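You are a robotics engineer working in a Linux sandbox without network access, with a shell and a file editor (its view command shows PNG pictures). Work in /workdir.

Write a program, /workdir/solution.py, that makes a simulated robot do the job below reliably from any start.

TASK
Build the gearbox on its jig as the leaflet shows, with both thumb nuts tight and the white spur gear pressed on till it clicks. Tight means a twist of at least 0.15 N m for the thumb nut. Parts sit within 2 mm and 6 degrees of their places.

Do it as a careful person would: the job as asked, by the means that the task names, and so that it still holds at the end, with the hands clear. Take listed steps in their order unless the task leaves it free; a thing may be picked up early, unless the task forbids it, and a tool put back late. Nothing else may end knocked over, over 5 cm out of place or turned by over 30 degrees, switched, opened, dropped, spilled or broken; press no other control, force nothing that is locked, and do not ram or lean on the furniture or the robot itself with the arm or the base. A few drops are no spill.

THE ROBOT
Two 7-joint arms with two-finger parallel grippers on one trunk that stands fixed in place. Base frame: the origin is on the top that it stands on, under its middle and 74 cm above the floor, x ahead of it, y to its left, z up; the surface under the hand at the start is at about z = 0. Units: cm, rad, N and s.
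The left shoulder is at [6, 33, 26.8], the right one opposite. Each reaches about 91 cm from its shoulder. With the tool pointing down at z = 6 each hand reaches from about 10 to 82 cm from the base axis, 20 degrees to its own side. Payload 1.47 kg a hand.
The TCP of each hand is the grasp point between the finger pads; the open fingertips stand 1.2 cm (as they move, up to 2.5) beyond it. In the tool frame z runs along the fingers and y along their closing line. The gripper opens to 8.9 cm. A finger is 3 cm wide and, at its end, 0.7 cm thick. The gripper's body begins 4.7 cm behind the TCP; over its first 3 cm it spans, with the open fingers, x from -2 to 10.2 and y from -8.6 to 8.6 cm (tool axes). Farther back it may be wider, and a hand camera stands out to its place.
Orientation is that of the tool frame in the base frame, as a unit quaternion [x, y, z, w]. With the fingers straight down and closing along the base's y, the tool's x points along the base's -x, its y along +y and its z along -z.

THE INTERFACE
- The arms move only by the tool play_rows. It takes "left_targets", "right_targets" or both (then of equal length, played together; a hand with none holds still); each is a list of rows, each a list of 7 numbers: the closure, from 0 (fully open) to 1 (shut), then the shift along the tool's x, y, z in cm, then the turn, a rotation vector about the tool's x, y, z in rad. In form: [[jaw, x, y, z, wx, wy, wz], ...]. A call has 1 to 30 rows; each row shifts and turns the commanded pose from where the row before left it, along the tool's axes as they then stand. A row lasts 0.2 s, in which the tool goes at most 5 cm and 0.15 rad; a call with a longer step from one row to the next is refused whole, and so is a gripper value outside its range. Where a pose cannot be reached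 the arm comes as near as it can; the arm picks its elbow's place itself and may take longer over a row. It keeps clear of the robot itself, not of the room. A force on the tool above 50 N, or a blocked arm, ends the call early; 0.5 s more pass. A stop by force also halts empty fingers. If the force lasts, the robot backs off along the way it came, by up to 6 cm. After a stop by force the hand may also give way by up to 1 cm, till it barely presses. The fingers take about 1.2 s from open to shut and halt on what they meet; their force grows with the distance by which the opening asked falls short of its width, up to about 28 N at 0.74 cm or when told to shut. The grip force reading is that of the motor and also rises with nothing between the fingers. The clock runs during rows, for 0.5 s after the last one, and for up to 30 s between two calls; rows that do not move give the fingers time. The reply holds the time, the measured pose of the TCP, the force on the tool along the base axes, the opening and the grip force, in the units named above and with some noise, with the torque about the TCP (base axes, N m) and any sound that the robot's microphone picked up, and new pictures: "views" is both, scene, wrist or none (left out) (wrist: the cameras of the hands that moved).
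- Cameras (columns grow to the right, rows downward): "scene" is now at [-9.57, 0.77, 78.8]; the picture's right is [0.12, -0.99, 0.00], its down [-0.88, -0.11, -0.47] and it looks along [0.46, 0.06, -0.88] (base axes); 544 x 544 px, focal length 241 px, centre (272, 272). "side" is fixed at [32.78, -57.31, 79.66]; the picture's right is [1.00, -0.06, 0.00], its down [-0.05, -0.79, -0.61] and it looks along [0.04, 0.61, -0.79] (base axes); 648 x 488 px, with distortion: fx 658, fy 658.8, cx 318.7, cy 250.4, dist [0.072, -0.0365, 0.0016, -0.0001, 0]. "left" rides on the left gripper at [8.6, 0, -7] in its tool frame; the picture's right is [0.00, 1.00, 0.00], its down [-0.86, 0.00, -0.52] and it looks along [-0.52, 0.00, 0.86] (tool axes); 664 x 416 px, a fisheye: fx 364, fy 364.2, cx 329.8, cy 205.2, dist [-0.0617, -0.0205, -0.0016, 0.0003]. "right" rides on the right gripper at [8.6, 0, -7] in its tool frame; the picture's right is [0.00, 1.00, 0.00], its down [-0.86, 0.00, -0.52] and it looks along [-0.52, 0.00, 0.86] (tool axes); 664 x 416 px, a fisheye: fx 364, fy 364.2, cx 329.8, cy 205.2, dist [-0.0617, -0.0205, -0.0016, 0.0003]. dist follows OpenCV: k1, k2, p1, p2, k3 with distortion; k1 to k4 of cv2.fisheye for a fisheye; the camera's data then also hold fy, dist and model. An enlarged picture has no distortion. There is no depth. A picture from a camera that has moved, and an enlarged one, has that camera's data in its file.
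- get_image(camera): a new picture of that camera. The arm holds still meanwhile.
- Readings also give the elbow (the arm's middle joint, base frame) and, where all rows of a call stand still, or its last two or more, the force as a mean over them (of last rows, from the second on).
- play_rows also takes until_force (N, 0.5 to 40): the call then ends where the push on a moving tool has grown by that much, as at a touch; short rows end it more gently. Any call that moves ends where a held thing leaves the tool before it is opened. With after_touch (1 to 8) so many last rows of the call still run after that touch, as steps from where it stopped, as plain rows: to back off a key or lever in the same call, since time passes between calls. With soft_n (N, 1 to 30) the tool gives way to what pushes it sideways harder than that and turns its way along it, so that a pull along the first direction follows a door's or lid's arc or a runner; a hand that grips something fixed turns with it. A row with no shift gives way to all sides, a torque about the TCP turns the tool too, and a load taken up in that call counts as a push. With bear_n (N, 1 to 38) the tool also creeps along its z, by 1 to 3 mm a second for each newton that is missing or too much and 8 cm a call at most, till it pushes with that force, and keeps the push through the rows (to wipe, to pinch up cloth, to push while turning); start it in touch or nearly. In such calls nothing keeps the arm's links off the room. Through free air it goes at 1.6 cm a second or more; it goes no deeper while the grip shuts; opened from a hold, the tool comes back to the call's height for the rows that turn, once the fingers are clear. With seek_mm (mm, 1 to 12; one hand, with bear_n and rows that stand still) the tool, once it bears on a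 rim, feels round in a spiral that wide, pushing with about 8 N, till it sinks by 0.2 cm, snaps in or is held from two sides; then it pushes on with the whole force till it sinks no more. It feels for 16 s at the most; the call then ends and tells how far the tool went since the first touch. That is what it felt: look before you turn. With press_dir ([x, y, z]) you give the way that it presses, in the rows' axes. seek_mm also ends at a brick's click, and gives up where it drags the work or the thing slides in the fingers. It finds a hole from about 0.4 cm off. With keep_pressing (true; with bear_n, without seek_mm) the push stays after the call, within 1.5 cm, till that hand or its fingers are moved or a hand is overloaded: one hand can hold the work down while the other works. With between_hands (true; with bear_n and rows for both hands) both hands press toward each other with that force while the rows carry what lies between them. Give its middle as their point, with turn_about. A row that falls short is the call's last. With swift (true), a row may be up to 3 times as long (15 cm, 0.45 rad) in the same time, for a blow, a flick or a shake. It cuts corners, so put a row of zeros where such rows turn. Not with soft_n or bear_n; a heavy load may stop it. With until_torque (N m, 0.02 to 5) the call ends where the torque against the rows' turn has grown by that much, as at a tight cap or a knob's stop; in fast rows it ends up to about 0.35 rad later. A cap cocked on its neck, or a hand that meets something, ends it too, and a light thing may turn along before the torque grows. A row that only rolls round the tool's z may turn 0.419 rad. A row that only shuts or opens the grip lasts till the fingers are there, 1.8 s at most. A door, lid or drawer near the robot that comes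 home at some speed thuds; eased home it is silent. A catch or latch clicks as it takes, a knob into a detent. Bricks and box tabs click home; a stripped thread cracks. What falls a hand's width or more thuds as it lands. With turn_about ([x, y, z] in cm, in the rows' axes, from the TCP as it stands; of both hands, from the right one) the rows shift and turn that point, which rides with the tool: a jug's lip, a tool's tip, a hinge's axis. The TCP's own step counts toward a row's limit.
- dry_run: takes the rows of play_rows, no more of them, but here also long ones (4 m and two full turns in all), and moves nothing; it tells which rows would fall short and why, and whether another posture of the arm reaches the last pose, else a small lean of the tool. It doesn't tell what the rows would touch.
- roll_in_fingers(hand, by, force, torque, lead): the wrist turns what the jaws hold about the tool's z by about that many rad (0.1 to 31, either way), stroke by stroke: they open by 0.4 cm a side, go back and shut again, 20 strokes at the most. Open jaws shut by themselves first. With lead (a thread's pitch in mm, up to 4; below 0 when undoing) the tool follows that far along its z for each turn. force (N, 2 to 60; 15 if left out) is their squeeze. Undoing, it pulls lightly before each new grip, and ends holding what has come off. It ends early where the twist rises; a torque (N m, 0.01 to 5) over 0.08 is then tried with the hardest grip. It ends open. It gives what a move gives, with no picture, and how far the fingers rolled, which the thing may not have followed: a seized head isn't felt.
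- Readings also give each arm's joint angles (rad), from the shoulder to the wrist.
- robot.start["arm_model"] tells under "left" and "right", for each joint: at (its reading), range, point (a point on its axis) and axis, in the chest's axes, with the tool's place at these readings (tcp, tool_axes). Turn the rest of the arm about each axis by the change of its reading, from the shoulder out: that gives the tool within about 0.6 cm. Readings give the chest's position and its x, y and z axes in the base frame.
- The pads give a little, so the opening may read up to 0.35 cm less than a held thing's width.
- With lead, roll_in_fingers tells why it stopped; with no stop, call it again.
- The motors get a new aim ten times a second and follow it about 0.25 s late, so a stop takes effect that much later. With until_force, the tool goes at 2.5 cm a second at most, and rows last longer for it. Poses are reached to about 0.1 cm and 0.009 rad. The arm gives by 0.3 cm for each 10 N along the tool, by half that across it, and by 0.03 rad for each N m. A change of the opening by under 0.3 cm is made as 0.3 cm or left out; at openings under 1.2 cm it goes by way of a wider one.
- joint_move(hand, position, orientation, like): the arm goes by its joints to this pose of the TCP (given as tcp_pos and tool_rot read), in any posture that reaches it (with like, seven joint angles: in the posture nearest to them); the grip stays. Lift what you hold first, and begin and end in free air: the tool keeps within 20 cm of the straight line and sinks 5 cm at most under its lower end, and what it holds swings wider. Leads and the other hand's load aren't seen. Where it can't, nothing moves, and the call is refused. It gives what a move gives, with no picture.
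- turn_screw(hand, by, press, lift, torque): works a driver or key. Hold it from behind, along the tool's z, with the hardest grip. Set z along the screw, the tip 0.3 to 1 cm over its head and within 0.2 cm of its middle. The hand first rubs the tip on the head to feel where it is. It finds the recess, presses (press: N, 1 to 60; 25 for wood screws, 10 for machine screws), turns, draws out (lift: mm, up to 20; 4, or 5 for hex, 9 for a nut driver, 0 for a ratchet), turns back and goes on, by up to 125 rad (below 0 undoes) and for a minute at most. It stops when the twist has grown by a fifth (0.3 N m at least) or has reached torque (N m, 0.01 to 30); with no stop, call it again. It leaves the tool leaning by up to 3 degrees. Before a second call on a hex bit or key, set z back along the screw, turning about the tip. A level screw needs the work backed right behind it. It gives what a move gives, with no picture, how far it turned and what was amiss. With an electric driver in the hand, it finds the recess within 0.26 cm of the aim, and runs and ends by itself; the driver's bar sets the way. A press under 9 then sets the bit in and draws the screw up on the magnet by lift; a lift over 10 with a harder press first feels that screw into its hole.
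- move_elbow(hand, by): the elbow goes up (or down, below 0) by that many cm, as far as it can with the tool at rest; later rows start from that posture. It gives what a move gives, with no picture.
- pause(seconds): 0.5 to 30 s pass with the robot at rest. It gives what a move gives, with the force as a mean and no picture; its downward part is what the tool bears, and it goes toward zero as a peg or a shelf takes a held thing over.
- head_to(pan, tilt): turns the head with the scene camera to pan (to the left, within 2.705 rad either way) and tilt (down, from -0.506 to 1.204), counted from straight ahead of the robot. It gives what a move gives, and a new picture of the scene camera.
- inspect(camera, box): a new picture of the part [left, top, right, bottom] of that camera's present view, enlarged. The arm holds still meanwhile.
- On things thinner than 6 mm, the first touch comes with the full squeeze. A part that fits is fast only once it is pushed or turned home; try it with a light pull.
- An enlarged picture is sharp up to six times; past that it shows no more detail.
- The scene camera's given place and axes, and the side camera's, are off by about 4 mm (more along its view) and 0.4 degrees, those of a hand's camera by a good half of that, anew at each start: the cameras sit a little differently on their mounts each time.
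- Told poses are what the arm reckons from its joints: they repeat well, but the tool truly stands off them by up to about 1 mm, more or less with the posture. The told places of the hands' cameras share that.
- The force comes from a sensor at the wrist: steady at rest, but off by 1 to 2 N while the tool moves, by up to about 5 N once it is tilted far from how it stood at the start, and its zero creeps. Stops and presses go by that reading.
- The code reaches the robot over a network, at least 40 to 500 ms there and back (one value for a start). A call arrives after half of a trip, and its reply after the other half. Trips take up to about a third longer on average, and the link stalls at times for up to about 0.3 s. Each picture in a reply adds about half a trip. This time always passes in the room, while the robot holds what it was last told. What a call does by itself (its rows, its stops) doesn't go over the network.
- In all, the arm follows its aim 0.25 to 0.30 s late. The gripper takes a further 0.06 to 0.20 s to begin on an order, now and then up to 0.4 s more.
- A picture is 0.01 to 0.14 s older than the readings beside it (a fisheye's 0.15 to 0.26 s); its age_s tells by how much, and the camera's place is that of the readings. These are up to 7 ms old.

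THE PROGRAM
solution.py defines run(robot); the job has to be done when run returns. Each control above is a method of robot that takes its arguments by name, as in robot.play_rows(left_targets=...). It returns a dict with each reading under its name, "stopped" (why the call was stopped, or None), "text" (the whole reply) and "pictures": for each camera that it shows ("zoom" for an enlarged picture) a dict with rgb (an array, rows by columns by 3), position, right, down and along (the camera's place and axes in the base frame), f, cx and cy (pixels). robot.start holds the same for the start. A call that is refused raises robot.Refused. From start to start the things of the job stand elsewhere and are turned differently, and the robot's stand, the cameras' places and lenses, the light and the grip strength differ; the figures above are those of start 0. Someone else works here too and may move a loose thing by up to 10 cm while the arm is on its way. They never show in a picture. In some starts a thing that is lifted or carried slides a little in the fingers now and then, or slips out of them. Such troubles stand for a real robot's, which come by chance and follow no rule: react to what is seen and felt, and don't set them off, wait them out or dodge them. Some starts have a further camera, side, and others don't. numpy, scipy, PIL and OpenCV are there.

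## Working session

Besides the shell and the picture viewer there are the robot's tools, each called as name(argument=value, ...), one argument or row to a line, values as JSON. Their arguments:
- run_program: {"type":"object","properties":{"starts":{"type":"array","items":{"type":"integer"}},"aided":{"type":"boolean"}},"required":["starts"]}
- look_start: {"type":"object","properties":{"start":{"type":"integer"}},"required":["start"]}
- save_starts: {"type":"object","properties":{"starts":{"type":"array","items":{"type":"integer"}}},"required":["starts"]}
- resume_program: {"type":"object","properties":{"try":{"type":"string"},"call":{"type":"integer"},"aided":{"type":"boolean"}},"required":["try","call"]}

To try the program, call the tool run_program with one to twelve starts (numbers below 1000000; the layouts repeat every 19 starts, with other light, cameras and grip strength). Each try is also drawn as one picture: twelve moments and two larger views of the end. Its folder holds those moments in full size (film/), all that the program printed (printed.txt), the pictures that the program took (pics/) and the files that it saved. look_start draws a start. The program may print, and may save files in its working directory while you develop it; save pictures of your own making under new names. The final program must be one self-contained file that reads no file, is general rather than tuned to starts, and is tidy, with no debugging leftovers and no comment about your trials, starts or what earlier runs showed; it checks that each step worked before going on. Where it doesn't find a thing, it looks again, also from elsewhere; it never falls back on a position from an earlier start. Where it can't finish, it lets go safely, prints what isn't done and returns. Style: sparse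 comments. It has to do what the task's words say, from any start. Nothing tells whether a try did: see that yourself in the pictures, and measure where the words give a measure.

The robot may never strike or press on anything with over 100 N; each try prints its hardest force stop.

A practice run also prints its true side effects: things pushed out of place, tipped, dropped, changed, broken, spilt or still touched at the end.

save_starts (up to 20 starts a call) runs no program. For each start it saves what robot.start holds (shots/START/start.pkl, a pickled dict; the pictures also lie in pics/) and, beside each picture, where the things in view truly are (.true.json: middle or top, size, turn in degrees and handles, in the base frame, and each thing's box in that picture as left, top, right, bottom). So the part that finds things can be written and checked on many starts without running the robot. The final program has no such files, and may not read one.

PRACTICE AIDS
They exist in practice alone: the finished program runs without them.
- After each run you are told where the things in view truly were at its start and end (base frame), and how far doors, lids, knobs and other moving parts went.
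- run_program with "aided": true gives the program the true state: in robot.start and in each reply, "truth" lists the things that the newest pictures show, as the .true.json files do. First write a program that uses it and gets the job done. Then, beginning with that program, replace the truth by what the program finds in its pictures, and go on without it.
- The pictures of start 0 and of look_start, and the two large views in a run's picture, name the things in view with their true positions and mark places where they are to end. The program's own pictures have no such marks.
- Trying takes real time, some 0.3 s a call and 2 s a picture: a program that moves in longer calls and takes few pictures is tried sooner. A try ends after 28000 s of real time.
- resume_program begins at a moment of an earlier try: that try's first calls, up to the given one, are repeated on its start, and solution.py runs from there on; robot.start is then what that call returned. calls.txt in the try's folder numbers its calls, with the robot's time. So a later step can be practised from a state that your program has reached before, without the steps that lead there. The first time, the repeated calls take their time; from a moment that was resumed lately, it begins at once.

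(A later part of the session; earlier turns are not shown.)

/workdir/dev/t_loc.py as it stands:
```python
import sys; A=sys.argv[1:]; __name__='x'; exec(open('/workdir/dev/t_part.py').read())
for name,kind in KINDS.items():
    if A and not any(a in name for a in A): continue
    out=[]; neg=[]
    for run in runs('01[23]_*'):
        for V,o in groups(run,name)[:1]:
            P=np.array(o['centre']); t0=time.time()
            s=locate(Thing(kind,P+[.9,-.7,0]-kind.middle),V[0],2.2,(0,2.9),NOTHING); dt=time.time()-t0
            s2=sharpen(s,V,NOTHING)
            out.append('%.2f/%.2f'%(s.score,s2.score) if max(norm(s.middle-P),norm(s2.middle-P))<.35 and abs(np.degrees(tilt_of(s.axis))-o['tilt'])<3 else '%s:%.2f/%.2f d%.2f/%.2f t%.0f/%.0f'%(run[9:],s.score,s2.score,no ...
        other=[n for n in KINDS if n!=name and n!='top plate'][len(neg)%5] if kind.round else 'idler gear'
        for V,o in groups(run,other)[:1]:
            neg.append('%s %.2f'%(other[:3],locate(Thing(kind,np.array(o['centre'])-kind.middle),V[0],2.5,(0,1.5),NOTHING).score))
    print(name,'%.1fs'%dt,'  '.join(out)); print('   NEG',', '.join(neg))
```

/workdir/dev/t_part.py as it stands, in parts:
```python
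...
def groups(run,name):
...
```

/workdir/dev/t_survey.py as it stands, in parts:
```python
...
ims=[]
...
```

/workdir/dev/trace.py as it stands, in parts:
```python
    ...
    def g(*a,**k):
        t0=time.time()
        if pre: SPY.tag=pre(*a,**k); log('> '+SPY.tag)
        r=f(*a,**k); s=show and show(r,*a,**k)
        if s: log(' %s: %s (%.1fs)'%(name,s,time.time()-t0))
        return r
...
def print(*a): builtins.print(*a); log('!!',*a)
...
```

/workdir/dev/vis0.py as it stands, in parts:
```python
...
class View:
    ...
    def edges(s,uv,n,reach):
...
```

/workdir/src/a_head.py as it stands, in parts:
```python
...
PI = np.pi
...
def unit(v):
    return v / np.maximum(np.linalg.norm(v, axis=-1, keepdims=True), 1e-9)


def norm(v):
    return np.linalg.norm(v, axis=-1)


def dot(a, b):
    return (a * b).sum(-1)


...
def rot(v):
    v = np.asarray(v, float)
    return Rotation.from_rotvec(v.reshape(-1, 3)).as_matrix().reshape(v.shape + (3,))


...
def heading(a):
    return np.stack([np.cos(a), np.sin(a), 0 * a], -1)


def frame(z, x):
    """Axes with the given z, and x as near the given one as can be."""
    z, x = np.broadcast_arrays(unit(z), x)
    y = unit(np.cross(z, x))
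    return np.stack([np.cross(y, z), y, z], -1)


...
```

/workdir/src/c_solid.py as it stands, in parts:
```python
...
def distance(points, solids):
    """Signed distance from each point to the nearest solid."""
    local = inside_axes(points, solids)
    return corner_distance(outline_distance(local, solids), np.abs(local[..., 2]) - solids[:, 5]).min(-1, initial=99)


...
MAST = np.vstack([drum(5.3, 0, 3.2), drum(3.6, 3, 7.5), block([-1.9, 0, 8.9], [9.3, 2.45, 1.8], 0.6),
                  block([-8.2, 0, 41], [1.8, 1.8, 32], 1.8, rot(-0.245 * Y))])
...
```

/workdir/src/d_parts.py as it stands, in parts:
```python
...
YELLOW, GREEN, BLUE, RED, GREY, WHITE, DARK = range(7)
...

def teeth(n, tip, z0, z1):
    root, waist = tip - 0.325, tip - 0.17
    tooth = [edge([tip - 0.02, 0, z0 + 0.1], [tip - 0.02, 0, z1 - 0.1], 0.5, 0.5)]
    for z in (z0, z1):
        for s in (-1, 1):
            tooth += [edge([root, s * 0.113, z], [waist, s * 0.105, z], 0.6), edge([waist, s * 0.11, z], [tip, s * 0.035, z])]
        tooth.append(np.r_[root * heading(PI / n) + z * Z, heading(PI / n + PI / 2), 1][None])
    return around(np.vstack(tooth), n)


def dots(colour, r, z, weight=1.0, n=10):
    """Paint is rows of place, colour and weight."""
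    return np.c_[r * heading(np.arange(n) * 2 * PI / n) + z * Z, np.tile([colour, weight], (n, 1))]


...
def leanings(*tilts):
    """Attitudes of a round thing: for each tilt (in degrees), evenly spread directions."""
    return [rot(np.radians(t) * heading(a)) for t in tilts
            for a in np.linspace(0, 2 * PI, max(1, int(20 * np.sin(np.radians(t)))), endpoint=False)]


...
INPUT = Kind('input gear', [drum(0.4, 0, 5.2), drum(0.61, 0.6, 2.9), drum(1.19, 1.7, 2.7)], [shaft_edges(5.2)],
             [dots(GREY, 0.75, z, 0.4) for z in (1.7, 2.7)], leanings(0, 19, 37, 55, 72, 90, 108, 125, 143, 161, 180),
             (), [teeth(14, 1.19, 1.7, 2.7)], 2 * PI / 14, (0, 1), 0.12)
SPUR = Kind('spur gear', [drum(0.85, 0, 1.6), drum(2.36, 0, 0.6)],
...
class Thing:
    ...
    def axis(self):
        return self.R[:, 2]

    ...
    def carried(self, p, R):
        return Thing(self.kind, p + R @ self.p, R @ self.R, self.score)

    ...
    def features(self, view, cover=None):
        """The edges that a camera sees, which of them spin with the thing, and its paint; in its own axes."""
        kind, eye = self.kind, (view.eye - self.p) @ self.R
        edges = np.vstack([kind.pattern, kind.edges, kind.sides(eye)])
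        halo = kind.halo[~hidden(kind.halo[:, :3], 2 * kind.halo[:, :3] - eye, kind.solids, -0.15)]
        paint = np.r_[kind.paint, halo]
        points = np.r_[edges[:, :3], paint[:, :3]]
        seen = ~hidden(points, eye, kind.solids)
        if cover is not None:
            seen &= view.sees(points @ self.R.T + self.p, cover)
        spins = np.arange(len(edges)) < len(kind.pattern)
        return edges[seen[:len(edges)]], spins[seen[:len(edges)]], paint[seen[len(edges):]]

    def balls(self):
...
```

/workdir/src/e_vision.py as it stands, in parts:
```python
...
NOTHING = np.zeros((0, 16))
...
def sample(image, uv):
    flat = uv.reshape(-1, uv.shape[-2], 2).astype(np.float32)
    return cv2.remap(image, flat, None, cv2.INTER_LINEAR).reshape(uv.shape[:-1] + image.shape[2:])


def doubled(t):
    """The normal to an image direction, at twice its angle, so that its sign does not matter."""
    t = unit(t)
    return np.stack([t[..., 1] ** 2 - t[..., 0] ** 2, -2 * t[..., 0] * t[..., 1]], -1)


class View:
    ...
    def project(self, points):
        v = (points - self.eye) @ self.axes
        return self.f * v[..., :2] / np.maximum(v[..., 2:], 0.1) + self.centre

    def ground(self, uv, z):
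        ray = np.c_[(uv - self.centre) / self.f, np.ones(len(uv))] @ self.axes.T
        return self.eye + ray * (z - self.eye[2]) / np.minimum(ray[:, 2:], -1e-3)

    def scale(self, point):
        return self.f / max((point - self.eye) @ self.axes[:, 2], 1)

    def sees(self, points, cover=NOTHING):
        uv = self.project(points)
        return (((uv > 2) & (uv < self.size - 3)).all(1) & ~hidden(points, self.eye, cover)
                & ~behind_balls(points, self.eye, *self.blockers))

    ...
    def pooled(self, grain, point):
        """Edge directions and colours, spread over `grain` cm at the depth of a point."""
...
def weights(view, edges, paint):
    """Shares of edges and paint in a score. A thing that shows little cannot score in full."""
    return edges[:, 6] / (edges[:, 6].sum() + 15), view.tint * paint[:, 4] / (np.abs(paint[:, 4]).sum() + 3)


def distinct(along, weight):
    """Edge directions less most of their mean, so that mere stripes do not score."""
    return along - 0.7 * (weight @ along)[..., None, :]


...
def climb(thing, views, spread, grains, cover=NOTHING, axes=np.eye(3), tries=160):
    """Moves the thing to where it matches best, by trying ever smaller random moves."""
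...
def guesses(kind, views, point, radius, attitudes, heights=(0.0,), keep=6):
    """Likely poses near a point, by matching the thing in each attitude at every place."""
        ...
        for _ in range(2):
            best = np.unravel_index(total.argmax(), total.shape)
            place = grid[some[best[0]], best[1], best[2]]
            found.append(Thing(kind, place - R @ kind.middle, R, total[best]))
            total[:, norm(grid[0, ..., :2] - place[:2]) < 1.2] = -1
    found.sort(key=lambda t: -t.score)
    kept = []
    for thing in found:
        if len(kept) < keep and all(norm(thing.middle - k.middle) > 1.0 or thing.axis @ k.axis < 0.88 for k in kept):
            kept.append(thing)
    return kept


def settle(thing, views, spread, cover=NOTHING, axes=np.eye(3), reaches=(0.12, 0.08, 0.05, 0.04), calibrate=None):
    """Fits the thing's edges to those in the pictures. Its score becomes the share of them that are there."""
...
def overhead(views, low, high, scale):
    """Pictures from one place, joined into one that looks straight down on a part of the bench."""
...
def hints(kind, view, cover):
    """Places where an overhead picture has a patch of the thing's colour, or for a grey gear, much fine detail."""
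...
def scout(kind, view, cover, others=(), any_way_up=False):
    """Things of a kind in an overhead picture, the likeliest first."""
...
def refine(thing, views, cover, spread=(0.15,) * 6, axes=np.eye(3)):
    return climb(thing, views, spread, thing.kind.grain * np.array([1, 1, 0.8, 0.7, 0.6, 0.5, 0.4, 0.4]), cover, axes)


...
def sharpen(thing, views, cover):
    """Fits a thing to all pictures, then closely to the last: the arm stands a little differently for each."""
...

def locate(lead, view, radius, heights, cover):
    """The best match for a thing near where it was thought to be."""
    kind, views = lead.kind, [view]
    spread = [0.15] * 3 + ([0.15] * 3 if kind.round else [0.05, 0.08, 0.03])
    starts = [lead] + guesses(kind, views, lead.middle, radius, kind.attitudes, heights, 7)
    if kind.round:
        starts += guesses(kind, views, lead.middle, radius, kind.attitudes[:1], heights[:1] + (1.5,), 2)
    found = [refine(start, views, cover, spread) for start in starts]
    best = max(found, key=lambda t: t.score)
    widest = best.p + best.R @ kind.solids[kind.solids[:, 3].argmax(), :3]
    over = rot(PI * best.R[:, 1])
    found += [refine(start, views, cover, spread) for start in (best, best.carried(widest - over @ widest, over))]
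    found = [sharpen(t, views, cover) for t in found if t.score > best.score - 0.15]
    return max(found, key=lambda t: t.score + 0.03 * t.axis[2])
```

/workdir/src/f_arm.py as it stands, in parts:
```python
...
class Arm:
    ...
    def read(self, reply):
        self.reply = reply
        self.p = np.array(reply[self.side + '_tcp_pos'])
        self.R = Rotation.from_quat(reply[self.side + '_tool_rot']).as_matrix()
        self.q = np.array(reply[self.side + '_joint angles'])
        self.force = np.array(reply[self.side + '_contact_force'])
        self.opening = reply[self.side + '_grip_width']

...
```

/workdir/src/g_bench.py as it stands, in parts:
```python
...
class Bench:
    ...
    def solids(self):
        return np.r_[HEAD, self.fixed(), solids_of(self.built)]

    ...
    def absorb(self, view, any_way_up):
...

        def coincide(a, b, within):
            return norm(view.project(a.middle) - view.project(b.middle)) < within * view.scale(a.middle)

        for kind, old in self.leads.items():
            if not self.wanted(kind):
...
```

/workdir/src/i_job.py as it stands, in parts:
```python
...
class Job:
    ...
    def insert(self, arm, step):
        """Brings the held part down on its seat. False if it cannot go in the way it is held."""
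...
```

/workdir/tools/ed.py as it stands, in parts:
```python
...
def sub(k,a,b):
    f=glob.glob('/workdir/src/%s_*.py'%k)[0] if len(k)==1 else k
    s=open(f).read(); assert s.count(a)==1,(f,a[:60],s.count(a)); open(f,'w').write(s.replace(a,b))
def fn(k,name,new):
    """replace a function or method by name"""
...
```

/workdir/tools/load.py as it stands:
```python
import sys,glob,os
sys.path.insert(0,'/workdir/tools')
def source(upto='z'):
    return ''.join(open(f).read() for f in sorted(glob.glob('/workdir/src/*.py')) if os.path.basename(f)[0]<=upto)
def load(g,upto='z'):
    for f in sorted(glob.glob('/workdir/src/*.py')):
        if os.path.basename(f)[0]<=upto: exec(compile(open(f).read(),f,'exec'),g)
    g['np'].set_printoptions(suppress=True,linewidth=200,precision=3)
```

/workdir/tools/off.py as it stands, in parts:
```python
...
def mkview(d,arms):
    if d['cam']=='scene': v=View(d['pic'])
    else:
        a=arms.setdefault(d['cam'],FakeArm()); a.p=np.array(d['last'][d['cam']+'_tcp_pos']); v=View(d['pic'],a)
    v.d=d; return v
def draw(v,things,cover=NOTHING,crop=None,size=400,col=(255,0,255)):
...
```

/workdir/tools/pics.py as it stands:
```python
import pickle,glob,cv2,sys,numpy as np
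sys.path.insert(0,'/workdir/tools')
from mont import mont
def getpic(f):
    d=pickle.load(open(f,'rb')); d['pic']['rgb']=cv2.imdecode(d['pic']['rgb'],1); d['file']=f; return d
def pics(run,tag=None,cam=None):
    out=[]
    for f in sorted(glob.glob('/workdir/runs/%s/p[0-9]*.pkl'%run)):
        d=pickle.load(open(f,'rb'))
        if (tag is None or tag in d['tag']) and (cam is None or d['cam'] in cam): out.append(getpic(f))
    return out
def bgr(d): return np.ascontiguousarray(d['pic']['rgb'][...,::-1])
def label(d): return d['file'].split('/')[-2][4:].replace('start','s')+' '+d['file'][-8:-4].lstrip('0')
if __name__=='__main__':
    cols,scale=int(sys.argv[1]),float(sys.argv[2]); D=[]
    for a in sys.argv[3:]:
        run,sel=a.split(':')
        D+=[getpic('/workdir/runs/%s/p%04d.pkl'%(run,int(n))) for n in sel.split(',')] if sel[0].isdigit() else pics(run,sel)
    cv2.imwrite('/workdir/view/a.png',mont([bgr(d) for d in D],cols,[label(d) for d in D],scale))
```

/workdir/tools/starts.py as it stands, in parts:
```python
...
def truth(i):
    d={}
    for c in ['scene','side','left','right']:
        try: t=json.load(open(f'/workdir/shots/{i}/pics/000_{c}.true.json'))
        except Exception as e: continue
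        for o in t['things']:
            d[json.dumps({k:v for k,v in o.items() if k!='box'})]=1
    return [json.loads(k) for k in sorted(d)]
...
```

View /workdir/view/a.png

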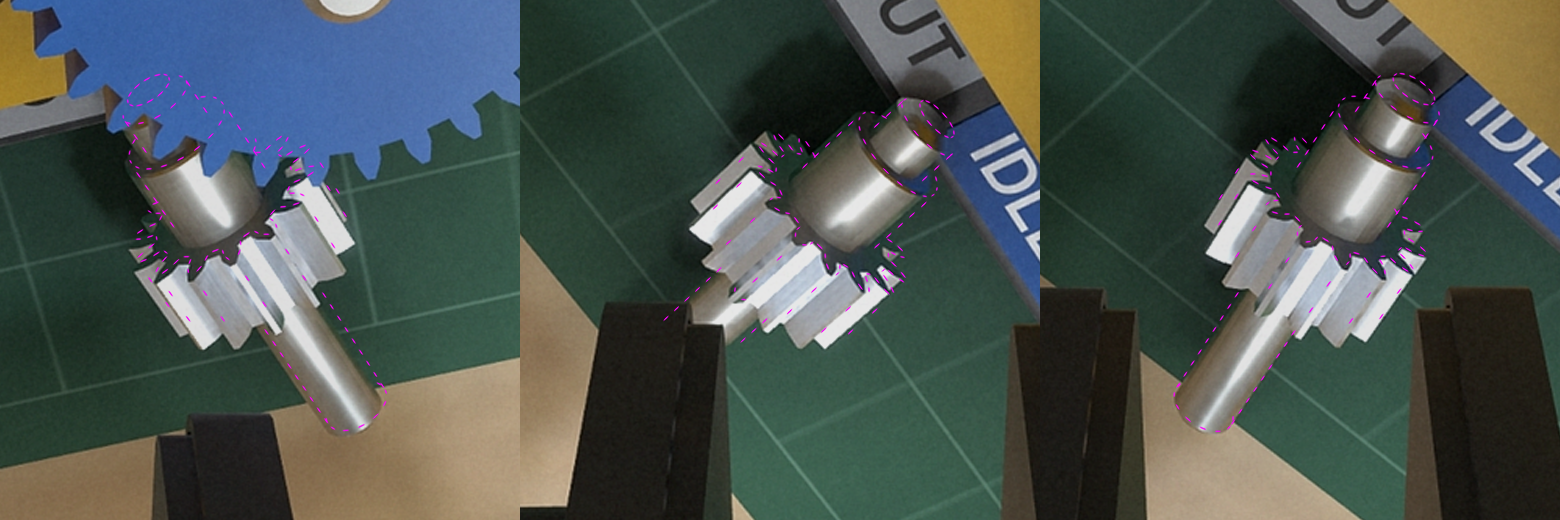

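```bash
cd /workdir; cat tools/ed.py tools/starts.py | head -60; cp -r src /tmp/src_bak_ctx; python3 - <<'E'
import sys; sys.path.insert(0,'tools')
from ed import *
sub('d',"""        spins = np.arange(len(edges)) < len(kind.pattern)
""","""        spins = np.arange(len(edges)) < len(kind.pattern)
        edges[spins & (edges[:, 5] == 0), 6] *= np.clip((unit(eye - kind.middle)[2] / 0.75) ** 2, 0.1, 1)
""")
sub('d',"""             [dots(GREY, 0.75, z, 0.4) for z in (1.7, 2.7)], leanings(0, 19, 37, 55, 72, 90, 108, 125, 143, 161, 180),
             (), [teeth(14, 1.19, 1.7, 2.7)], 2 * PI / 14, (0, 1), 0.12)""",
"""             [dots(GREY, 0.75, z, 0.3) for z in (1.7, 2.7)] + [dots(GREY, 0.4, z, 0.3) for z in (0.3, 3.4, 4.1, 4.8)]
             + [dots(GREY, 0.61, 1.1, 0.4), dots(GREY, 1.17, 2.2, 0.6)], leanings(0, 19, 37, 55, 72, 90, 108, 125, 143, 161, 180),
             (), [teeth(14, 1.19, 1.7, 2.7, 0.17)], 2 * PI / 14, (0, 1), 0.12)""")
sub('d',"def teeth(n, tip, z0, z1):","def teeth(n, tip, z0, z1, pitch=0.5):")
sub('d',"z1 - 0.1], 0.5, 0.5)]","z1 - 0.1], 0.5, pitch)]")
E
cat > /tmp/t3.py <<'E'
exec(open('/workdir/tools/off.py').read())
run='017_start3'; P=np.array([13.7,2.3,1.2]); ims=[]
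R=frame(heading(np.array(np.radians(196))),Z); T=Thing(INPUT,P-R@INPUT.middle,R)
for n in (140,142,166):
    v=mkview(getpic('/workdir/runs/%s/p%04d.pkl'%(run,n)),{}); v.eye,v.axes,v.blockers=pickle.load(open(glob.glob('/workdir/runs/%s/f%04d_*'%(run,n))[0],'rb'))[-1]
    t=refine(T,[v],NOTHING); s=sharpen(t,[v],NOTHING); print(t.middle,t.axis,'%.2f'%t.score,s.middle,s.axis,'%.2f'%s.score)
    G=guesses(INPUT,[v],P,2.2,INPUT.attitudes,(0,1.5),6); print('  ',[(np.round(g.middle,1).tolist(),np.round(g.axis,1).tolist(),round(float(g.score),2)) for g in G[:4]])
    s=locate(Thing(INPUT,P+[1,.5,-1.2]),v,2.2,(0,2.9),NOTHING); print('   locate',s.middle,s.axis,'%.2f'%s.score)
    ims.append(draw(v,[s],crop=3,size=400))
cv2.imwrite('/workdir/view/a.png',np.hstack(ims))
E
python3 /tmp/t3.py; python3 dev/t_loc.py input
```

```text
import glob
def sub(k,a,b):
    f=glob.glob('/workdir/src/%s_*.py'%k)[0] if len(k)==1 else k
    s=open(f).read(); assert s.count(a)==1,(f,a[:60],s.count(a)); open(f,'w').write(s.replace(a,b))
def fn(k,name,new):
    """replace a function or method by name"""
    import re
    f=glob.glob('/workdir/src/%s_*.py'%k)[0]; L=open(f).read().split('\n')
    new=new.strip('\n'); ind=len(new)-len(new.lstrip(' ')) if new else None
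    I=[i for i,l in enumerate(L) if re.match(r' *(def|class) %s[(:]'%name,l) and (ind is None or len(l)-len(l.lstrip(' '))==ind)]; assert len(I)==1,(name,I)
    i=I[0]; ind=len(L[i])-len(L[i].lstrip(' ')); j=i+1
    while j<len(L) and (not L[j].strip() or len(L[j])-len(L[j].lstrip(' '))>ind): j+=1
    if new:
        while not L[j-1].strip(): j-=1
    L[i:j]=new.split('\n') if new else []
    open(f,'w').write('\n'.join(L))
import json,glob,pickle
def truth(i):
    d={}
    for c in ['scene','side','left','right']:
        try: t=json.load(open(f'/workdir/shots/{i}/pics/000_{c}.true.json'))
        except Exception as e: continue
        for o in t['things']:
            d[json.dumps({k:v for k,v in o.items() if k!='box'})]=1
    return [json.loads(k) for k in sorted(d)]
def start(i): return pickle.load(open(f'/workdir/shots/{i}/start.pkl','rb'))
[13.51   2.365  1.068] [-0.956 -0.294  0.019] 0.35 [13.539  2.364  1.086] [-0.955 -0.298  0.005] 0.40
   [([14.5, 2.6, 2.8], [0.6, -0.0, 0.8], 0.28), ([14.5, 2.6, 2.8], [-0.6, 0.0, -0.8], 0.26), ([13.5, 2.4, 1.2], [-1.0, -0.3, 0.0], 0.25), ([13.8, 2.6, 1.9], [0.8, 0.3, 0.6], 0.25)]
   locate [14.723  2.532  3.421] [0.618 0.024 0.786] 0.33
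[13.568  2.249  1.061] [-0.959 -0.277  0.052] 0.43 [13.615  2.295  1.088] [-0.957 -0.289 -0.004] 0.52
   [([14.1, 2.7, 1.2], [0.9, 0.1, -0.3], 0.35), ([14.6, 3.1, 1.4], [-0.9, -0.2, 0.3], 0.31), ([15.1, 3.0, 2.1], [0.6, 0.6, 0.6], 0.3), ([13.7, 2.4, 1.4], [-1.0, -0.3, 0.0], 0.29)]
   locate [14.647  3.619  2.921] [ 0.94   0.164 -0.3  ] 0.37
[13.518  2.146  0.942] [-0.96  -0.28   0.033] 0.50 [13.567  2.182  1.016] [-0.957 -0.289  0.005] 0.55
   [([14.1, 2.0, 1.2], [0.9, 0.4, -0.3], 0.35), ([14.9, 3.0, 2.6], [0.9, 0.4, -0.3], 0.33), ([13.7, 2.3, 1.2], [-1.0, -0.3, 0.0], 0.27), ([14.5, 2.6, 1.4], [0.9, 0.4, 0.3], 0.26)]
   locate [16.214  3.889  3.526] [0.24  0.396 0.886] 0.30
input gear 1.8s 0.66/0.61  0.58/0.51  0.60/0.60  0.61/0.62  0.64/0.64  0.65/0.64  3:0.41/0.66 d0.77/0.09 t11/0  0.61/0.63  0.55/0.57  8:0.38/0.10 d3.87/4.03 t115/124
   NEG idl 0.38, out 0.25, spu 0.28, thu 0.45, gea 0.35, idl 0.23, out 0.17, spu 0.33, thu 0.26, gea 0.32
```

```bash
cd /workdir; cat > /tmp/t5.py <<'E'
import sys; A=sys.argv[1:]; __name__='x'; exec(open('/workdir/dev/t_part.py').read())
kind=INPUT; ims=[]
for run in ['013_start3','013_start8','012_start13','013_start16']:
    for V,o in groups(run,'input gear')[:1]:
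        P=np.array(o['centre']); v=V[0]
        G=guesses(kind,[v],P+[.9,-.7,0],2.2,kind.attitudes,(0,2.9),7)
        print(run,P,o['tilt'])
        for g in G:
            r=refine(g,[v],NOTHING); s=sharpen(r,[v],NOTHING); print('   ',np.round(g.middle-P,1),np.round(g.axis,1),'%.2f'%g.score,'->',np.round(s.middle-P,1),np.round(s.axis,1),'%.2f %.2f'%(r.score,s.score))
        s=locate(Thing(kind,P+[.9,-.7,0]-kind.middle),v,2.2,(0,2.9),NOTHING)
        ims.append(draw(v,[s],crop=3.5,size=400))
cv2.imwrite('/workdir/view/a.png',np.hstack(ims))
E
python3 /tmp/t5.py; python3 - <<'E'
import sys; sys.path.insert(0,'/workdir/tools')
from starts import *
for i in range(19):
    print(i,[(o['name'][:6],o['tilt']) for o in truth(i) if o.get('tilt',0)>3 and 'leaf' not in o['name']])
E
```

```text
013_start3 [16.1  4.5  3.4] 0
    [ 0.3 -0.6 -1.1] [-0.3  0.5  0.8] 0.31 -> [ 0.3 -0.6 -1.1] [-0.4  0.7  0.6] 0.31 0.29
    [-0.3  0.5  0.8] [-0.3  0.5  0.8] 0.31 -> [-0.2  0.3  0.7] [-0.4  0.7  0.6] 0.32 0.30
    [ 0.3 -0.  -2. ] [ 0.  -1.   0.3] 0.29 -> [ 0.3 -0.  -2.2] [ 0.  -1.   0.1] 0.35 0.26
    [-0.3  1.1  0.1] [ 0.  -1.   0.3] 0.29 -> [-0.2  1.  -0.6] [ 0.1 -1.  -0.2] 0.27 0.23
    [ 0.   1.1 -1. ] [-0.3 -0.5  0.8] 0.27 -> [ 0.   0.9 -0.7] [-0.3 -0.3  0.9] 0.26 0.23
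    [ 0.  -0.1 -0.6] [0. 0. 1.] 0.27 -> [ 0.2 -0.3 -0.6] [-0.1  0.2  1. ] 0.42 0.41
    [-0.6  0.9  1.4] [0. 0. 1.] 0.27 -> [-0.3  0.5  0.9] [-0.  0.  1.] 0.30 0.39
013_start8 [ 20.5 -31.2   2.6] 0
    [ 3.  -0.3  1.5] [-0.3 -0.5  0.8] 0.31 -> [ 3.  -0.6  1.4] [-0.5 -0.4  0.8] 0.30 0.21
    [ 3.  -0.3  1.5] [ 0.3  0.5 -0.8] 0.30 -> [ 3.4 -0.4  1.7] [ 0.4  0.5 -0.8] 0.28 0.19
    [2.9 1.4 1.6] [-0.2  0.9  0.3] 0.30 -> [3.1 1.4 1.5] [-0.3  0.9  0.3] 0.44 0.33
    [2.9 1.4 1.5] [ 0.  -1.  -0.3] 0.29 -> [3.3 1.5 1.5] [ 0.  -0.9 -0.4] 0.46 0.37
    [3.  0.8 1.8] [-0.5  0.3  0.8] 0.28 -> [3.  0.8 1.5] [-0.5  0.1  0.9] 0.32 0.26
    [3.  0.5 2.2] [ 0.   0.8 -0.6] 0.27 -> [3.3 0.3 2.3] [ 0.5  0.7 -0.4] 0.27 0.19
    [3.  1.2 1.3] [ 0.  -1.   0.3] 0.27 -> [3.2 1.3 1.2] [-0.2 -0.9  0.4] 0.32 0.26
012_start13 [42.9 -0.3  2.3] 36
    [ 0.   0.1 -0. ] [-0.3  0.5  0.8] 0.17 -> [-0.1 -0.  -0.2] [-0.3  0.5  0.8] 0.43 0.58
    [1.  0.9 2.1] [-0.3  0.5  0.8] 0.17 -> [0.7 0.8 1.7] [-0.4  0.5  0.8] 0.16 0.28
    [-0.1 -0.  -0. ] [0.3 0.5 0.8] 0.15 -> [-0.3  0.1 -0.1] [0.5 0.4 0.8] 0.32 0.28
    [0.9 0.8 1.9] [0.3 0.5 0.8] 0.15 -> [0.4 0.8 1.7] [0.5 0.4 0.8] 0.25 0.25
    [-0.1 -0.1 -0. ] [-0.3 -0.5 -0.8] 0.13 -> [-0.5  0.  -0.1] [-0.5 -0.3 -0.8] 0.22 0.25
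    [0.9 0.7 1.9] [-0.3 -0.5 -0.8] 0.13 -> [0.4 0.5 1.9] [-0.5 -0.5 -0.7] 0.16 0.14
    [-0.7 -0.  -0.4] [0.8 0.3 0.6] 0.12 -> [-0.5 -0.2 -0.6] [0.7 0.2 0.7] 0.25 0.26
013_start16 [7.5 4.1 2.6] 0
    [-1.3 -0.3  1.8] [ 0.8  0.3 -0.6] 0.33 -> [-1.5 -0.5  1.3] [ 0.8  0.3 -0.6] 0.33 0.29
    [-1.3 -1.   0.2] [-0.8 -0.3  0.6] 0.32 -> [-1.4 -1.2  0.2] [-0.7 -0.3  0.7] 0.32 0.26
    [-0.6  0.1  2. ] [-0.8 -0.3  0.6] 0.32 -> [-0.9 -0.1  1.4] [-0.8 -0.3  0.6] 0.32 0.24
    [-1.3 -0.9  2. ] [0.3 0.5 0.8] 0.29 -> [-1.3 -0.8  1.9] [0.3 0.5 0.8] 0.29 0.16
    [-1.3 -0.6  1.8] [-0.6  0.6 -0.6] 0.29 -> [-2.  -0.5  2.2] [-0.6  0.7 -0.4] 0.41 0.30
    [-1.2 -0.5  1.3] [-0.6  0.   0.8] 0.28 -> [-1.3 -0.9  0.6] [-0.6 -0.2  0.8] 0.29 0.25
    [-1.3 -2.1  0.4] [ 0.6  0.6 -0.6] 0.28 -> [-1.2 -2.1  0.4] [ 0.4  0.7 -0.6] 0.35 0.32
0 []
1 [('idler ', 37)]
2 [('spur g', 12)]
3 []
4 [('idler ', 38)]
5 [('spur g', 14)]
6 []
7 []
8 [('spur g', 16)]
9 []
10 []
11 []
12 [('idler ', 38), ('output', 20), ('spur g', 14)]
13 [('idler ', 38), ('input ', 36), ('output', 19), ('spur g', 22)]
14 []
15 [('spur g', 19)]
16 []
17 [('spur g', 21)]
18 []
```

View /workdir/view/a.png

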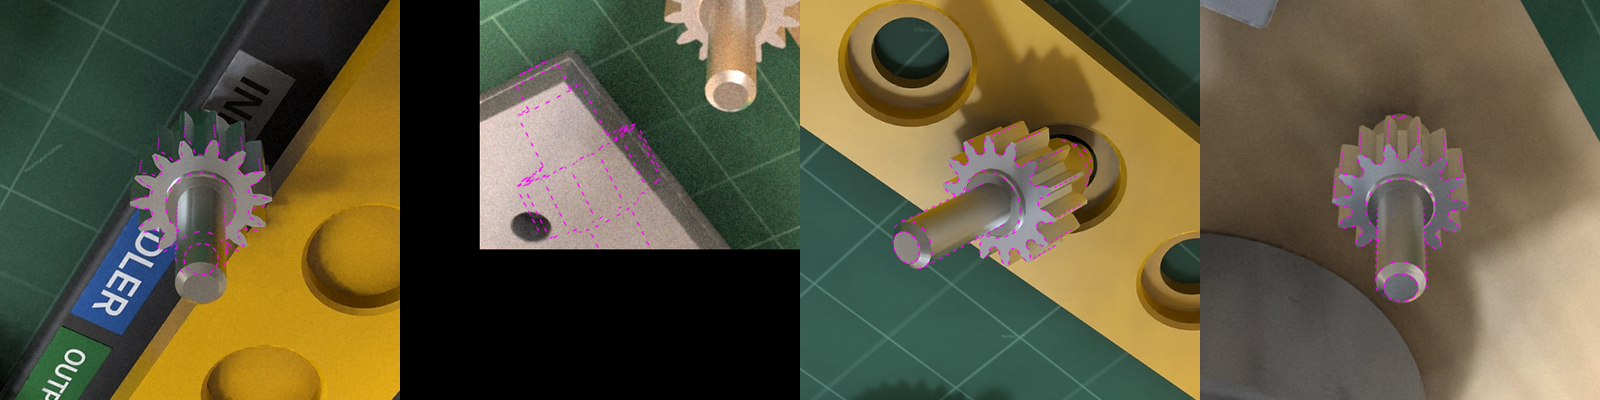

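```bash
cd /workdir; python3 - <<'E'
import sys; sys.path.insert(0,'tools')
from ed import *
sub('d',"""             [dots(GREY, 0.75, z, 0.3) for z in (1.7, 2.7)] + [dots(GREY, 0.4, z, 0.3) for z in (0.3, 3.4, 4.1, 4.8)]
             + [dots(GREY, 0.61, 1.1, 0.4), dots(GREY, 1.17, 2.2, 0.6)], leanings""","""             [dots(GREY, 0.75, z, 0.4) for z in (1.7, 2.7)], leanings""")
sub('e',"""all(norm(thing.middle - k.middle) > 1.0 or thing.axis @ k.axis < 0.88 for k in kept):""",
"""all(not views[0].lines_up(thing, k, 0.8) or thing.axis @ k.axis < 0.88 for k in kept):""")
sub('e',"""    def sees(self,""","""    def lines_up(self, a, b, within):
        return norm(self.project(a.middle) - self.project(b.middle)) < within * self.scale(a.middle)

    def sees(self,""")
sub('g',"""        def coincide(a, b, within):
            return norm(view.project(a.middle) - view.project(b.middle)) < within * view.scale(a.middle)

""","")
s=open('src/g_bench.py').read().replace('coincide(','view.lines_up('); open('src/g_bench.py','w').write(s)
fn('e','locate','''
def locate(lead, view, radius, heights, cover):
    """The best match for a thing near where it was thought to be."""
    kind, views = lead.kind, [view]
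    axes = frame(lead.middle - view.eye, X) if kind.round else np.eye(3)
    spread = [0.15, 0.15, 0.4, 0.15, 0.15, 0.15] if kind.round else [0.15, 0.15, 0.15, 0.05, 0.08, 0.03]
    found, tilts = [lead], np.round([R[2, 2] for R in kind.attitudes], 2)
    for tilt in np.unique(tilts):
        found += guesses(kind, views, lead.middle, radius, np.array(kind.attitudes)[tilts == tilt], heights, 3)
    found = [climb(t, views, spread, kind.grain * np.array([1, 1, 0.8, 0.7]), cover, axes, 100) for t in found]
    found = [refine(t, views, cover, spread, axes) for t in sorted(found, key=lambda t: -t.score)[:7]]
    best = max(found, key=lambda t: t.score)
    widest = best.p + best.R @ kind.solids[kind.solids[:, 3].argmax(), :3]
    over = rot(PI * best.R[:, 1])
    found += [refine(t, views, cover, spread, axes) for t in (best, best.carried(widest - over @ widest, over))]
    found = [sharpen(t, views, cover) for t in found if t.score > best.score - 0.15]
    return max(found, key=lambda t: t.score + 0.03 * t.axis[2])
''')
E
python3 /tmp/t3.py | grep -v '^   \['; time python3 dev/t_loc.py
```

```text
[13.168  2.14   1.306] [-0.871 -0.252  0.423] 0.27 [13.175  2.146  1.387] [-0.859 -0.252  0.445] 0.22
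   locate [18.494  4.639  5.299] [-0.885 -0.013  0.465] 0.41
[13.394  2.136  1.473] [-0.966  0.065  0.251] 0.36 [13.368  2.159  1.418] [-0.957  0.076  0.279] 0.29
   locate [14.681  3.725  3.085] [ 0.937  0.131 -0.323] 0.35
[13.327  1.963  1.349] [-0.946  0.053  0.319] 0.39 [13.307  1.896  1.337] [-0.943  0.062  0.327] 0.34
   locate [13.204  1.766  1.065] [-0.94   0.068  0.334] 0.34
idler gear 1.6s 0.84/0.81  0.84/0.81  0.62/0.63  0.65/0.71  0.82/0.79  0.82/0.70  0.82/0.76  0.70/0.74  0.81/0.81  0.82/0.80
   NEG out 0.58, inp 0.33, spu 0.31, thu 0.25, gea 0.24, out 0.22, inp 0.23, spu 0.20, thu 0.34, gea 0.25
output gear 1.7s 0.77/0.77  0.80/0.80  0.79/0.75  0.76/0.76  0.77/0.69  0.79/0.79  0.75/0.75  0.77/0.76  0.75/0.77  0.79/0.73
   NEG idl 0.65, inp 0.27, spu 0.30, thu 0.29, gea 0.24, idl 0.62, inp 0.22, spu 0.29, thu 0.27, gea 0.29
input gear 1.4s 0.73/0.67  0.69/0.60  0.70/0.68  0.71/0.69  0.71/0.68  0.72/0.71  0.65/0.72  0.69/0.71  0.63/0.64  0.66/0.66
   NEG idl 0.30, out 0.28, spu 0.33, thu 0.46, gea 0.35, idl 0.27, out 0.27, spu 0.27, thu 0.30, gea 0.32
spur gear 1.2s 0.67/0.68  0.64/0.67  0.76/0.73  0.70/0.66  0.72/0.72  0.67/0.61  3:0.70/0.66 d0.32/0.39 t1/1  0.75/0.71  0.75/0.63  0.65/0.65
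   NEG idl 0.21, out 0.23, inp 0.24, thu 0.53, gea 0.47, idl 0.17, out 0.23, inp 0.28, thu 0.55, gea 0.28
thumb nut 0.6s 0.92/0.84  0.91/0.86  0.91/0.79  0.79/0.80  0.80/0.87  2:0.87/0.87 d0.51/0.26 t0/0  0.89/0.82  0.86/0.89  0.80/0.90  0.93/0.79
   NEG idl 0.31, out 0.29, inp 0.34, spu 0.38, gea 0.63, idl 0.35, out 0.35, inp 0.49, spu 0.53, gea 0.60
gearbox bearing 1.1s 0.91/0.93  0.90/0.87  0.89/0.85  0.90/0.88  0.91/0.88  0.86/0.88  0.85/0.87  0.85/0.89  0.88/0.90  0.87/0.78
   NEG idl 0.22, out 0.17, inp 0.21, spu 0.20, thu 0.25, idl 0.24, out 0.20, inp 0.41, spu 0.17, thu 0.26
top plate 1.6s 0.90/0.93  0.93/0.91  0.97/0.91  0.88/0.87  0.94/0.95  0.94/0.92  0.94/0.97  0.83/0.91  0.84/0.87  0.94/0.92
   NEG idl 0.29, idl 0.46, idl 0.32, idl 0.16, idl 0.36, idl 0.22, idl 0.24, idl 0.45, idl 0.30, idl 0.28
real	3m40.053s
user	3m39.210s
sys	0m1.216s
```

```bash
cd /workdir; cat > /tmp/t6.py <<'E'
exec(open('/workdir/tools/off.py').read())
run='017_start3'; P=np.array([13.7,2.3,1.2]); ims=[]
R=frame(heading(np.array(np.radians(197))),Z); T=Thing(INPUT,P-R@INPUT.middle,R)
def parts(t,v,g):
    e,sp,p=t.features(v); shrink,field,col=v.pooled(g,t.middle); we,wp=weights(v,e,p)
    Pw=e[:,:3]@t.R.T+t.p; uv=(v.project(Pw)+.5)/shrink-.5; ah=(v.project(Pw+.02*e[:,3:6]@t.R.T)+.5)/shrink-.5
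    d=doubled(ah-uv); f=sample(field,uv[None])[0]; m=dot(f,d)
    G={'face':sp&(e[:,5]==0),'axial':sp&(e[:,5]!=0),'rings':~sp&(e[:,5]==0),'sides':~sp&(e[:,5]!=0)}
    return ' '.join('%s w%.2f m%.2f'%(k,we[s].sum(),(we*m)[s].sum()/we[s].sum()) for k,s in G.items())+' raw %.2f dist %.2f'%(we@m,we@dot(f,distinct(d,we)))
for n in (140,142,166):
    v=mkview(getpic('/workdir/runs/%s/p%04d.pkl'%(run,n)),{}); v.eye,v.axes,v.blockers=pickle.load(open(glob.glob('/workdir/runs/%s/f%04d_*'%(run,n))[0],'rb'))[-1]
    t=settle(T,[v],[.15]*3+[.03]*3); w=refine(T,[v],NOTHING)
    for g in (.12,.05): print(n,g,'true',parts(t,v,g)); print('        bad ',parts(w,v,g))
    c=v.project(t.middle); shrink,field,col=v.pooled(.05,t.middle)
    hsv=np.dstack([(np.arctan2(field[...,1],field[...,0])+PI)/2/PI*179,np.full(field.shape[:2],255),np.clip(norm(field)*255,0,255)]).astype(np.uint8)
    v.rgb=cv2.resize(cv2.cvtColor(hsv,cv2.COLOR_HSV2RGB),None,fx=shrink,fy=shrink)
    ims.append(draw(v,[t],crop=3,size=500,col=(255,255,255)))
cv2.imwrite('/workdir/view/a.png',np.hstack(ims))
E
python3 /tmp/t6.py
```

```text
140 0.12 true face w0.20 m0.14 axial w0.15 m0.82 rings w0.29 m0.05 sides w0.24 m0.63 raw 0.31 dist 0.26
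        bad  face w0.06 m-0.10 axial w0.18 m0.74 rings w0.36 m-0.07 sides w0.27 m0.30 raw 0.18 dist 0.15
140 0.05 true face w0.20 m0.31 axial w0.15 m0.76 rings w0.29 m0.15 sides w0.24 m0.51 raw 0.34 dist 0.31
        bad  face w0.06 m-0.03 axial w0.18 m0.57 rings w0.36 m-0.06 sides w0.27 m0.26 raw 0.15 dist 0.12
142 0.12 true face w0.16 m0.20 axial w0.16 m0.83 rings w0.30 m0.00 sides w0.26 m0.46 raw 0.28 dist 0.24
        bad  face w0.05 m-0.09 axial w0.17 m0.43 rings w0.40 m0.19 sides w0.26 m0.18 raw 0.19 dist 0.19
142 0.05 true face w0.16 m0.42 axial w0.16 m0.80 rings w0.30 m0.18 sides w0.26 m0.38 raw 0.34 dist 0.31
        bad  face w0.05 m0.01 axial w0.17 m0.36 rings w0.40 m0.25 sides w0.26 m0.16 raw 0.20 dist 0.20
166 0.12 true face w0.18 m0.19 axial w0.15 m0.83 rings w0.29 m0.04 sides w0.24 m0.77 raw 0.36 dist 0.30
        bad  face w0.05 m-0.13 axial w0.17 m0.44 rings w0.39 m0.22 sides w0.26 m0.40 raw 0.26 dist 0.25
166 0.05 true face w0.18 m0.45 axial w0.15 m0.83 rings w0.29 m0.29 sides w0.24 m0.65 raw 0.45 dist 0.41
        bad  face w0.05 m-0.06 axial w0.17 m0.34 rings w0.39 m0.27 sides w0.26 m0.30 raw 0.24 dist 0.24
```

View /workdir/view/a.png

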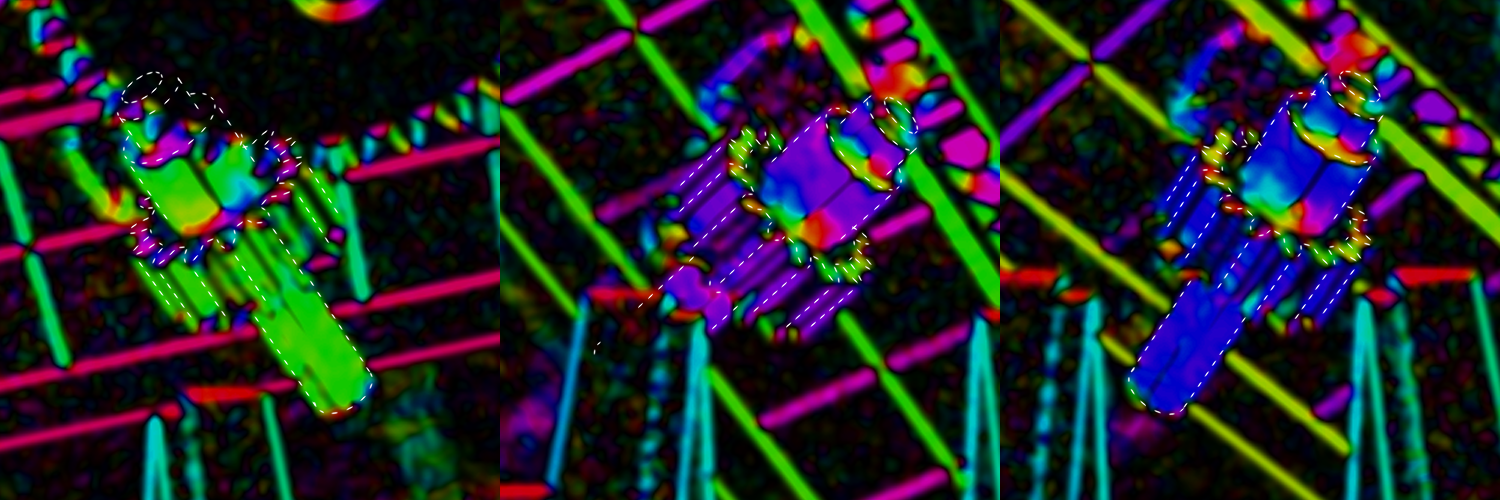

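```bash
cd /workdir; python3 - <<'E'
import sys; sys.path.insert(0,'tools')
from ed import *
sub('d',"""             [dots(GREY, 0.75, z, 0.4) for z in (1.7, 2.7)], leanings""","""             [dots(GREY, 0.75, z, 0.4) for z in (1.7, 2.7)] + [dots(GREY, 0.4, z, 0.2) for z in (0.3, 3.4, 4.1, 4.8)]
             + [dots(GREY, 0.61, 1.1, 0.3), dots(GREY, 1.19, 2.2, 0.4)], leanings""")
sub('d',"""        paint = np.r_[kind.paint, halo]
""","""        paint = np.r_[kind.paint, halo]
        if kind is INPUT:  # Bare steel looks grey only where it mirrors the ceiling.
            paint = paint[distance(paint[:, :3] + 0.1 * self.R[2], kind.solids) > 0.07]
""")
E
python3 /tmp/t3.py ; time python3 dev/t_loc.py input
```

```text
[13.502  2.371  1.033] [-0.953 -0.304  0.021] 0.45 [13.534  2.364  1.078] [-0.955 -0.298  0.006] 0.44
   [([13.5, 2.4, 1.2], [-1.0, -0.3, 0.0], 0.33), ([13.1, 2.7, 2.3], [0.5, 0.3, -0.8], 0.26), ([15.1, 2.9, 1.9], [0.8, -0.0, 0.6], 0.24), ([13.7, 2.6, 1.9], [0.8, 0.3, 0.6], 0.23)]
   locate [13.306  2.367  0.754] [-0.953 -0.302  0.026] 0.42
[13.568  2.292  1.087] [-0.964 -0.261  0.054] 0.50 [13.619  2.305  1.107] [-0.958 -0.288 -0.001] 0.55
   [([14.1, 2.7, 1.2], [0.9, 0.1, -0.3], 0.38), ([13.7, 2.4, 1.4], [-1.0, -0.3, 0.0], 0.35), ([14.6, 3.1, 1.4], [-0.9, -0.2, 0.3], 0.33), ([15.1, 3.0, 1.9], [0.6, 0.6, 0.6], 0.27)]
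   locate [13.602  2.271  1.046] [-0.957 -0.291 -0.004] 0.56
[13.595  2.221  1.105] [-0.958 -0.287  0.025] 0.60 [13.591  2.207  1.063] [-0.957 -0.29   0.001] 0.60
   [([13.7, 2.3, 1.2], [-1.0, -0.3, 0.0], 0.37), ([14.0, 2.6, 1.2], [0.9, 0.1, -0.3], 0.36), ([14.7, 2.7, 1.5], [0.9, 0.4, 0.3], 0.27), ([14.7, 3.2, 1.9], [-0.8, -0.3, -0.6], 0.25)]
   locate [13.554  2.166  0.987] [-0.957 -0.29   0.006] 0.59
input gear 1.5s 0.73/0.67  0.69/0.60  0.70/0.68  0.71/0.69  0.71/0.68  0.72/0.71  0.65/0.72  0.69/0.71  0.63/0.64  0.66/0.66
   NEG idl 0.32, out 0.29, spu 0.29, thu 0.34, gea 0.38, idl 0.22, out 0.19, spu 0.28, thu 0.33, gea 0.31
real	0m39.734s
user	0m39.469s
sys	0m0.496s
```

```bash
cd /workdir; cat dev/t_survey.py; cat > /tmp/t7.py <<'E'
exec(open('/workdir/tools/off.py').read())
run='017_start3'; P=np.array([13.7,2.3,1.2]); ims=[]
R=frame(heading(np.array(np.radians(197))),Z); T=Thing(INPUT,P-R@INPUT.middle,R)
pic=lambda n:mkview(getpic('/workdir/runs/%s/p%04d.pkl'%(run,n)),{})
g=pic(144); c=g.ground(g.size[None]/2,1.5)[0]
for v in (overhead([g],c-17,c+17,16),overhead([pic(n) for n in range(150,160)],[-12,-41],[55,43],16)):
    t0=time.time(); H=hints(INPUT,v,MAST); print(len(H),'rank',np.nonzero(norm(v.project(H)-v.project(P))<2*16)[0])
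    F=scout(INPUT,v,MAST,(),True); print(time.time()-t0,[(np.round(t.middle,1).tolist(),np.round(t.axis,1).tolist(),round(float(t.score),2)) for t in F[:5]])
    t=climb(T,[v],[.3,.3,.1,.1,.1,.1],INPUT.grain*np.array([1.5,1,1,.8,.6,.5,.5])); print('true',t.middle,t.axis,t.score)
    ims.append(draw(v,[t]+F[:4],crop=14,size=700))
cv2.imwrite('/workdir/view/a.png',np.hstack(ims))
E
python3 /tmp/t7.py
```

```text
exec(open('/workdir/tools/off.py').read())
from starts import start,truth
KINDS={'gear block':BLOCK,'bearing board':BOARD,'top plate':PLATE,'idler gear':IDLER,'output gear':OUTPUT,'spur gear':SPUR,'gearbox bearing':BEARING,'thumb nut':NUT,'input gear':INPUT}
ims=[]
class R0: pass
for run in runs(sys.argv[1]):
    D=pics(run,'wide')+pics(run,'tile')
    if not D: continue
    V=[mkview(d,{}) for d in D]; J=np.r_[JIGS[layout(run)],0]; st=start(layout(run))
    B=[Kinematics(st['arm_model'][s],np.array(st['chest position'])).body(np.array(D[0]['last'][s+'_joint angles']),hand_balls(8)) for s in('left','right')]
    V[0].blockers=[np.concatenate(v) for v in zip(*B)]; V[0].blockers[1]=V[0].blockers[1]-0.7
    t0=time.time(); w=overhead(V[:1],[0,-60],[70,70],4); G=scout(JIG,w,MAST); jig=G[0]
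    if 0: print(run,'jig',jig.p-J,rotvec(jig.R)[2].round(2),np.round([g.score for g in G[:3]],2),'%.1f'%(time.time()-t0))
    L=[climb(Thing(LEAFLET,jig.p+[22,y,0]),V[:1],[3,7,0,0,0,.08],[2.5,2.5,2,1.5,1.2,1,.8,.6,.5,.5],tries=400) for y in(0,-64)]
    if 0: print('   leaflets',[(np.round(l.p-J,1),rotvec(l.R)[2].round(2),round(l.score,2)) for l in L],[np.round(o['centre']-J-[9.65,0,0],1) for o in truth(layout(run)) if o['name']=='gearbox leaflet'])
    top=overhead(V,J+[-30,-38,0],J+[30,38,0],16)
    T={json.dumps(o['centre']):o for d in D for o in d['truth']} if (json:=__import__('json')) else 0
    cover=np.vstack([MAST]+[l.solids() for l in L]); found=[jig]+L; out=[]
    for name,kind in KINDS.items():
        t0=time.time(); G=scout(kind,top,cover,found); tr=[o for o in T.values() if o['name']==name]
        ok=[any(norm((g.middle-o['centre']-(jig.p-J))[:2])<1.3 for o in tr) for g in G]
        (out if kind.round else []).append('%s %s|%s(%d)%.0s'%(name[:3],' '.join(['%.2f'%g.score for g,k in zip(G,ok) if k][-2:]),' '.join(['%.2f'%g.score+(str(np.round(g.middle-J)[:2].astype(int))+'t%.0f'%np.degrees(tilt_of(g.axis)) if kind.round else '') for g,k in zip(G,ok) if not k][:1]),len(tr),time.time()-t0))
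        found+=G[:max(1,len(tr))]
        if kind is INPUT:
            H=hints(kind,top,cover); dd=norm((H-tr[0]['centre'])[:,:2]); out.append('hint %d/%d d%.1f %.0fs'%(dd.argmin(),len(H),dd.min(),time.time()-t0))
    print(run[9:]+' '+'; '.join(out)); ims.append(cv2.resize(draw(top,found),None,fx=.5,fy=.5,interpolation=cv2.INTER_AREA))
cv2.imwrite('/workdir/view/a.png',mont(ims,3))
66 rank [21]
23.34428358078003 [([22.6, 9.3, 1.2], [-0.0, -1.0, 0.0], 0.63), ([13.6, 2.4, 1.1], [-1.0, -0.3, 0.0], 0.61), ([20.9, 11.0, 1.2], [1.0, -0.0, -0.2], 0.56), ([17.5, 17.6, 1.4], [-0.9, -0.3, 0.4], 0.52), ([19.8, 18.1, 1.1], [0.9, 0.1, -0.4], 0.5)]
true [13.614  2.35   1.133] [-0.955 -0.295  0.02 ] 0.7319625251252122
313 rank []
26.994661808013916 [([51.8, -8.6, 2.3], [-0.6, 0.1, 0.8], 0.66), ([52.0, -11.6, 2.3], [-0.6, 0.1, 0.8], 0.63), ([16.2, 5.6, 1.2], [-0.0, -1.0, 0.0], 0.57), ([-0.6, -32.9, 1.2], [-1.0, 0.0, -0.2], 0.56), ([-0.6, 32.1, 1.3], [1.0, -0.0, 0.0], 0.55)]
true [13.666  2.459  1.168] [-0.906 -0.354 -0.232] 0.6820815536800418
```

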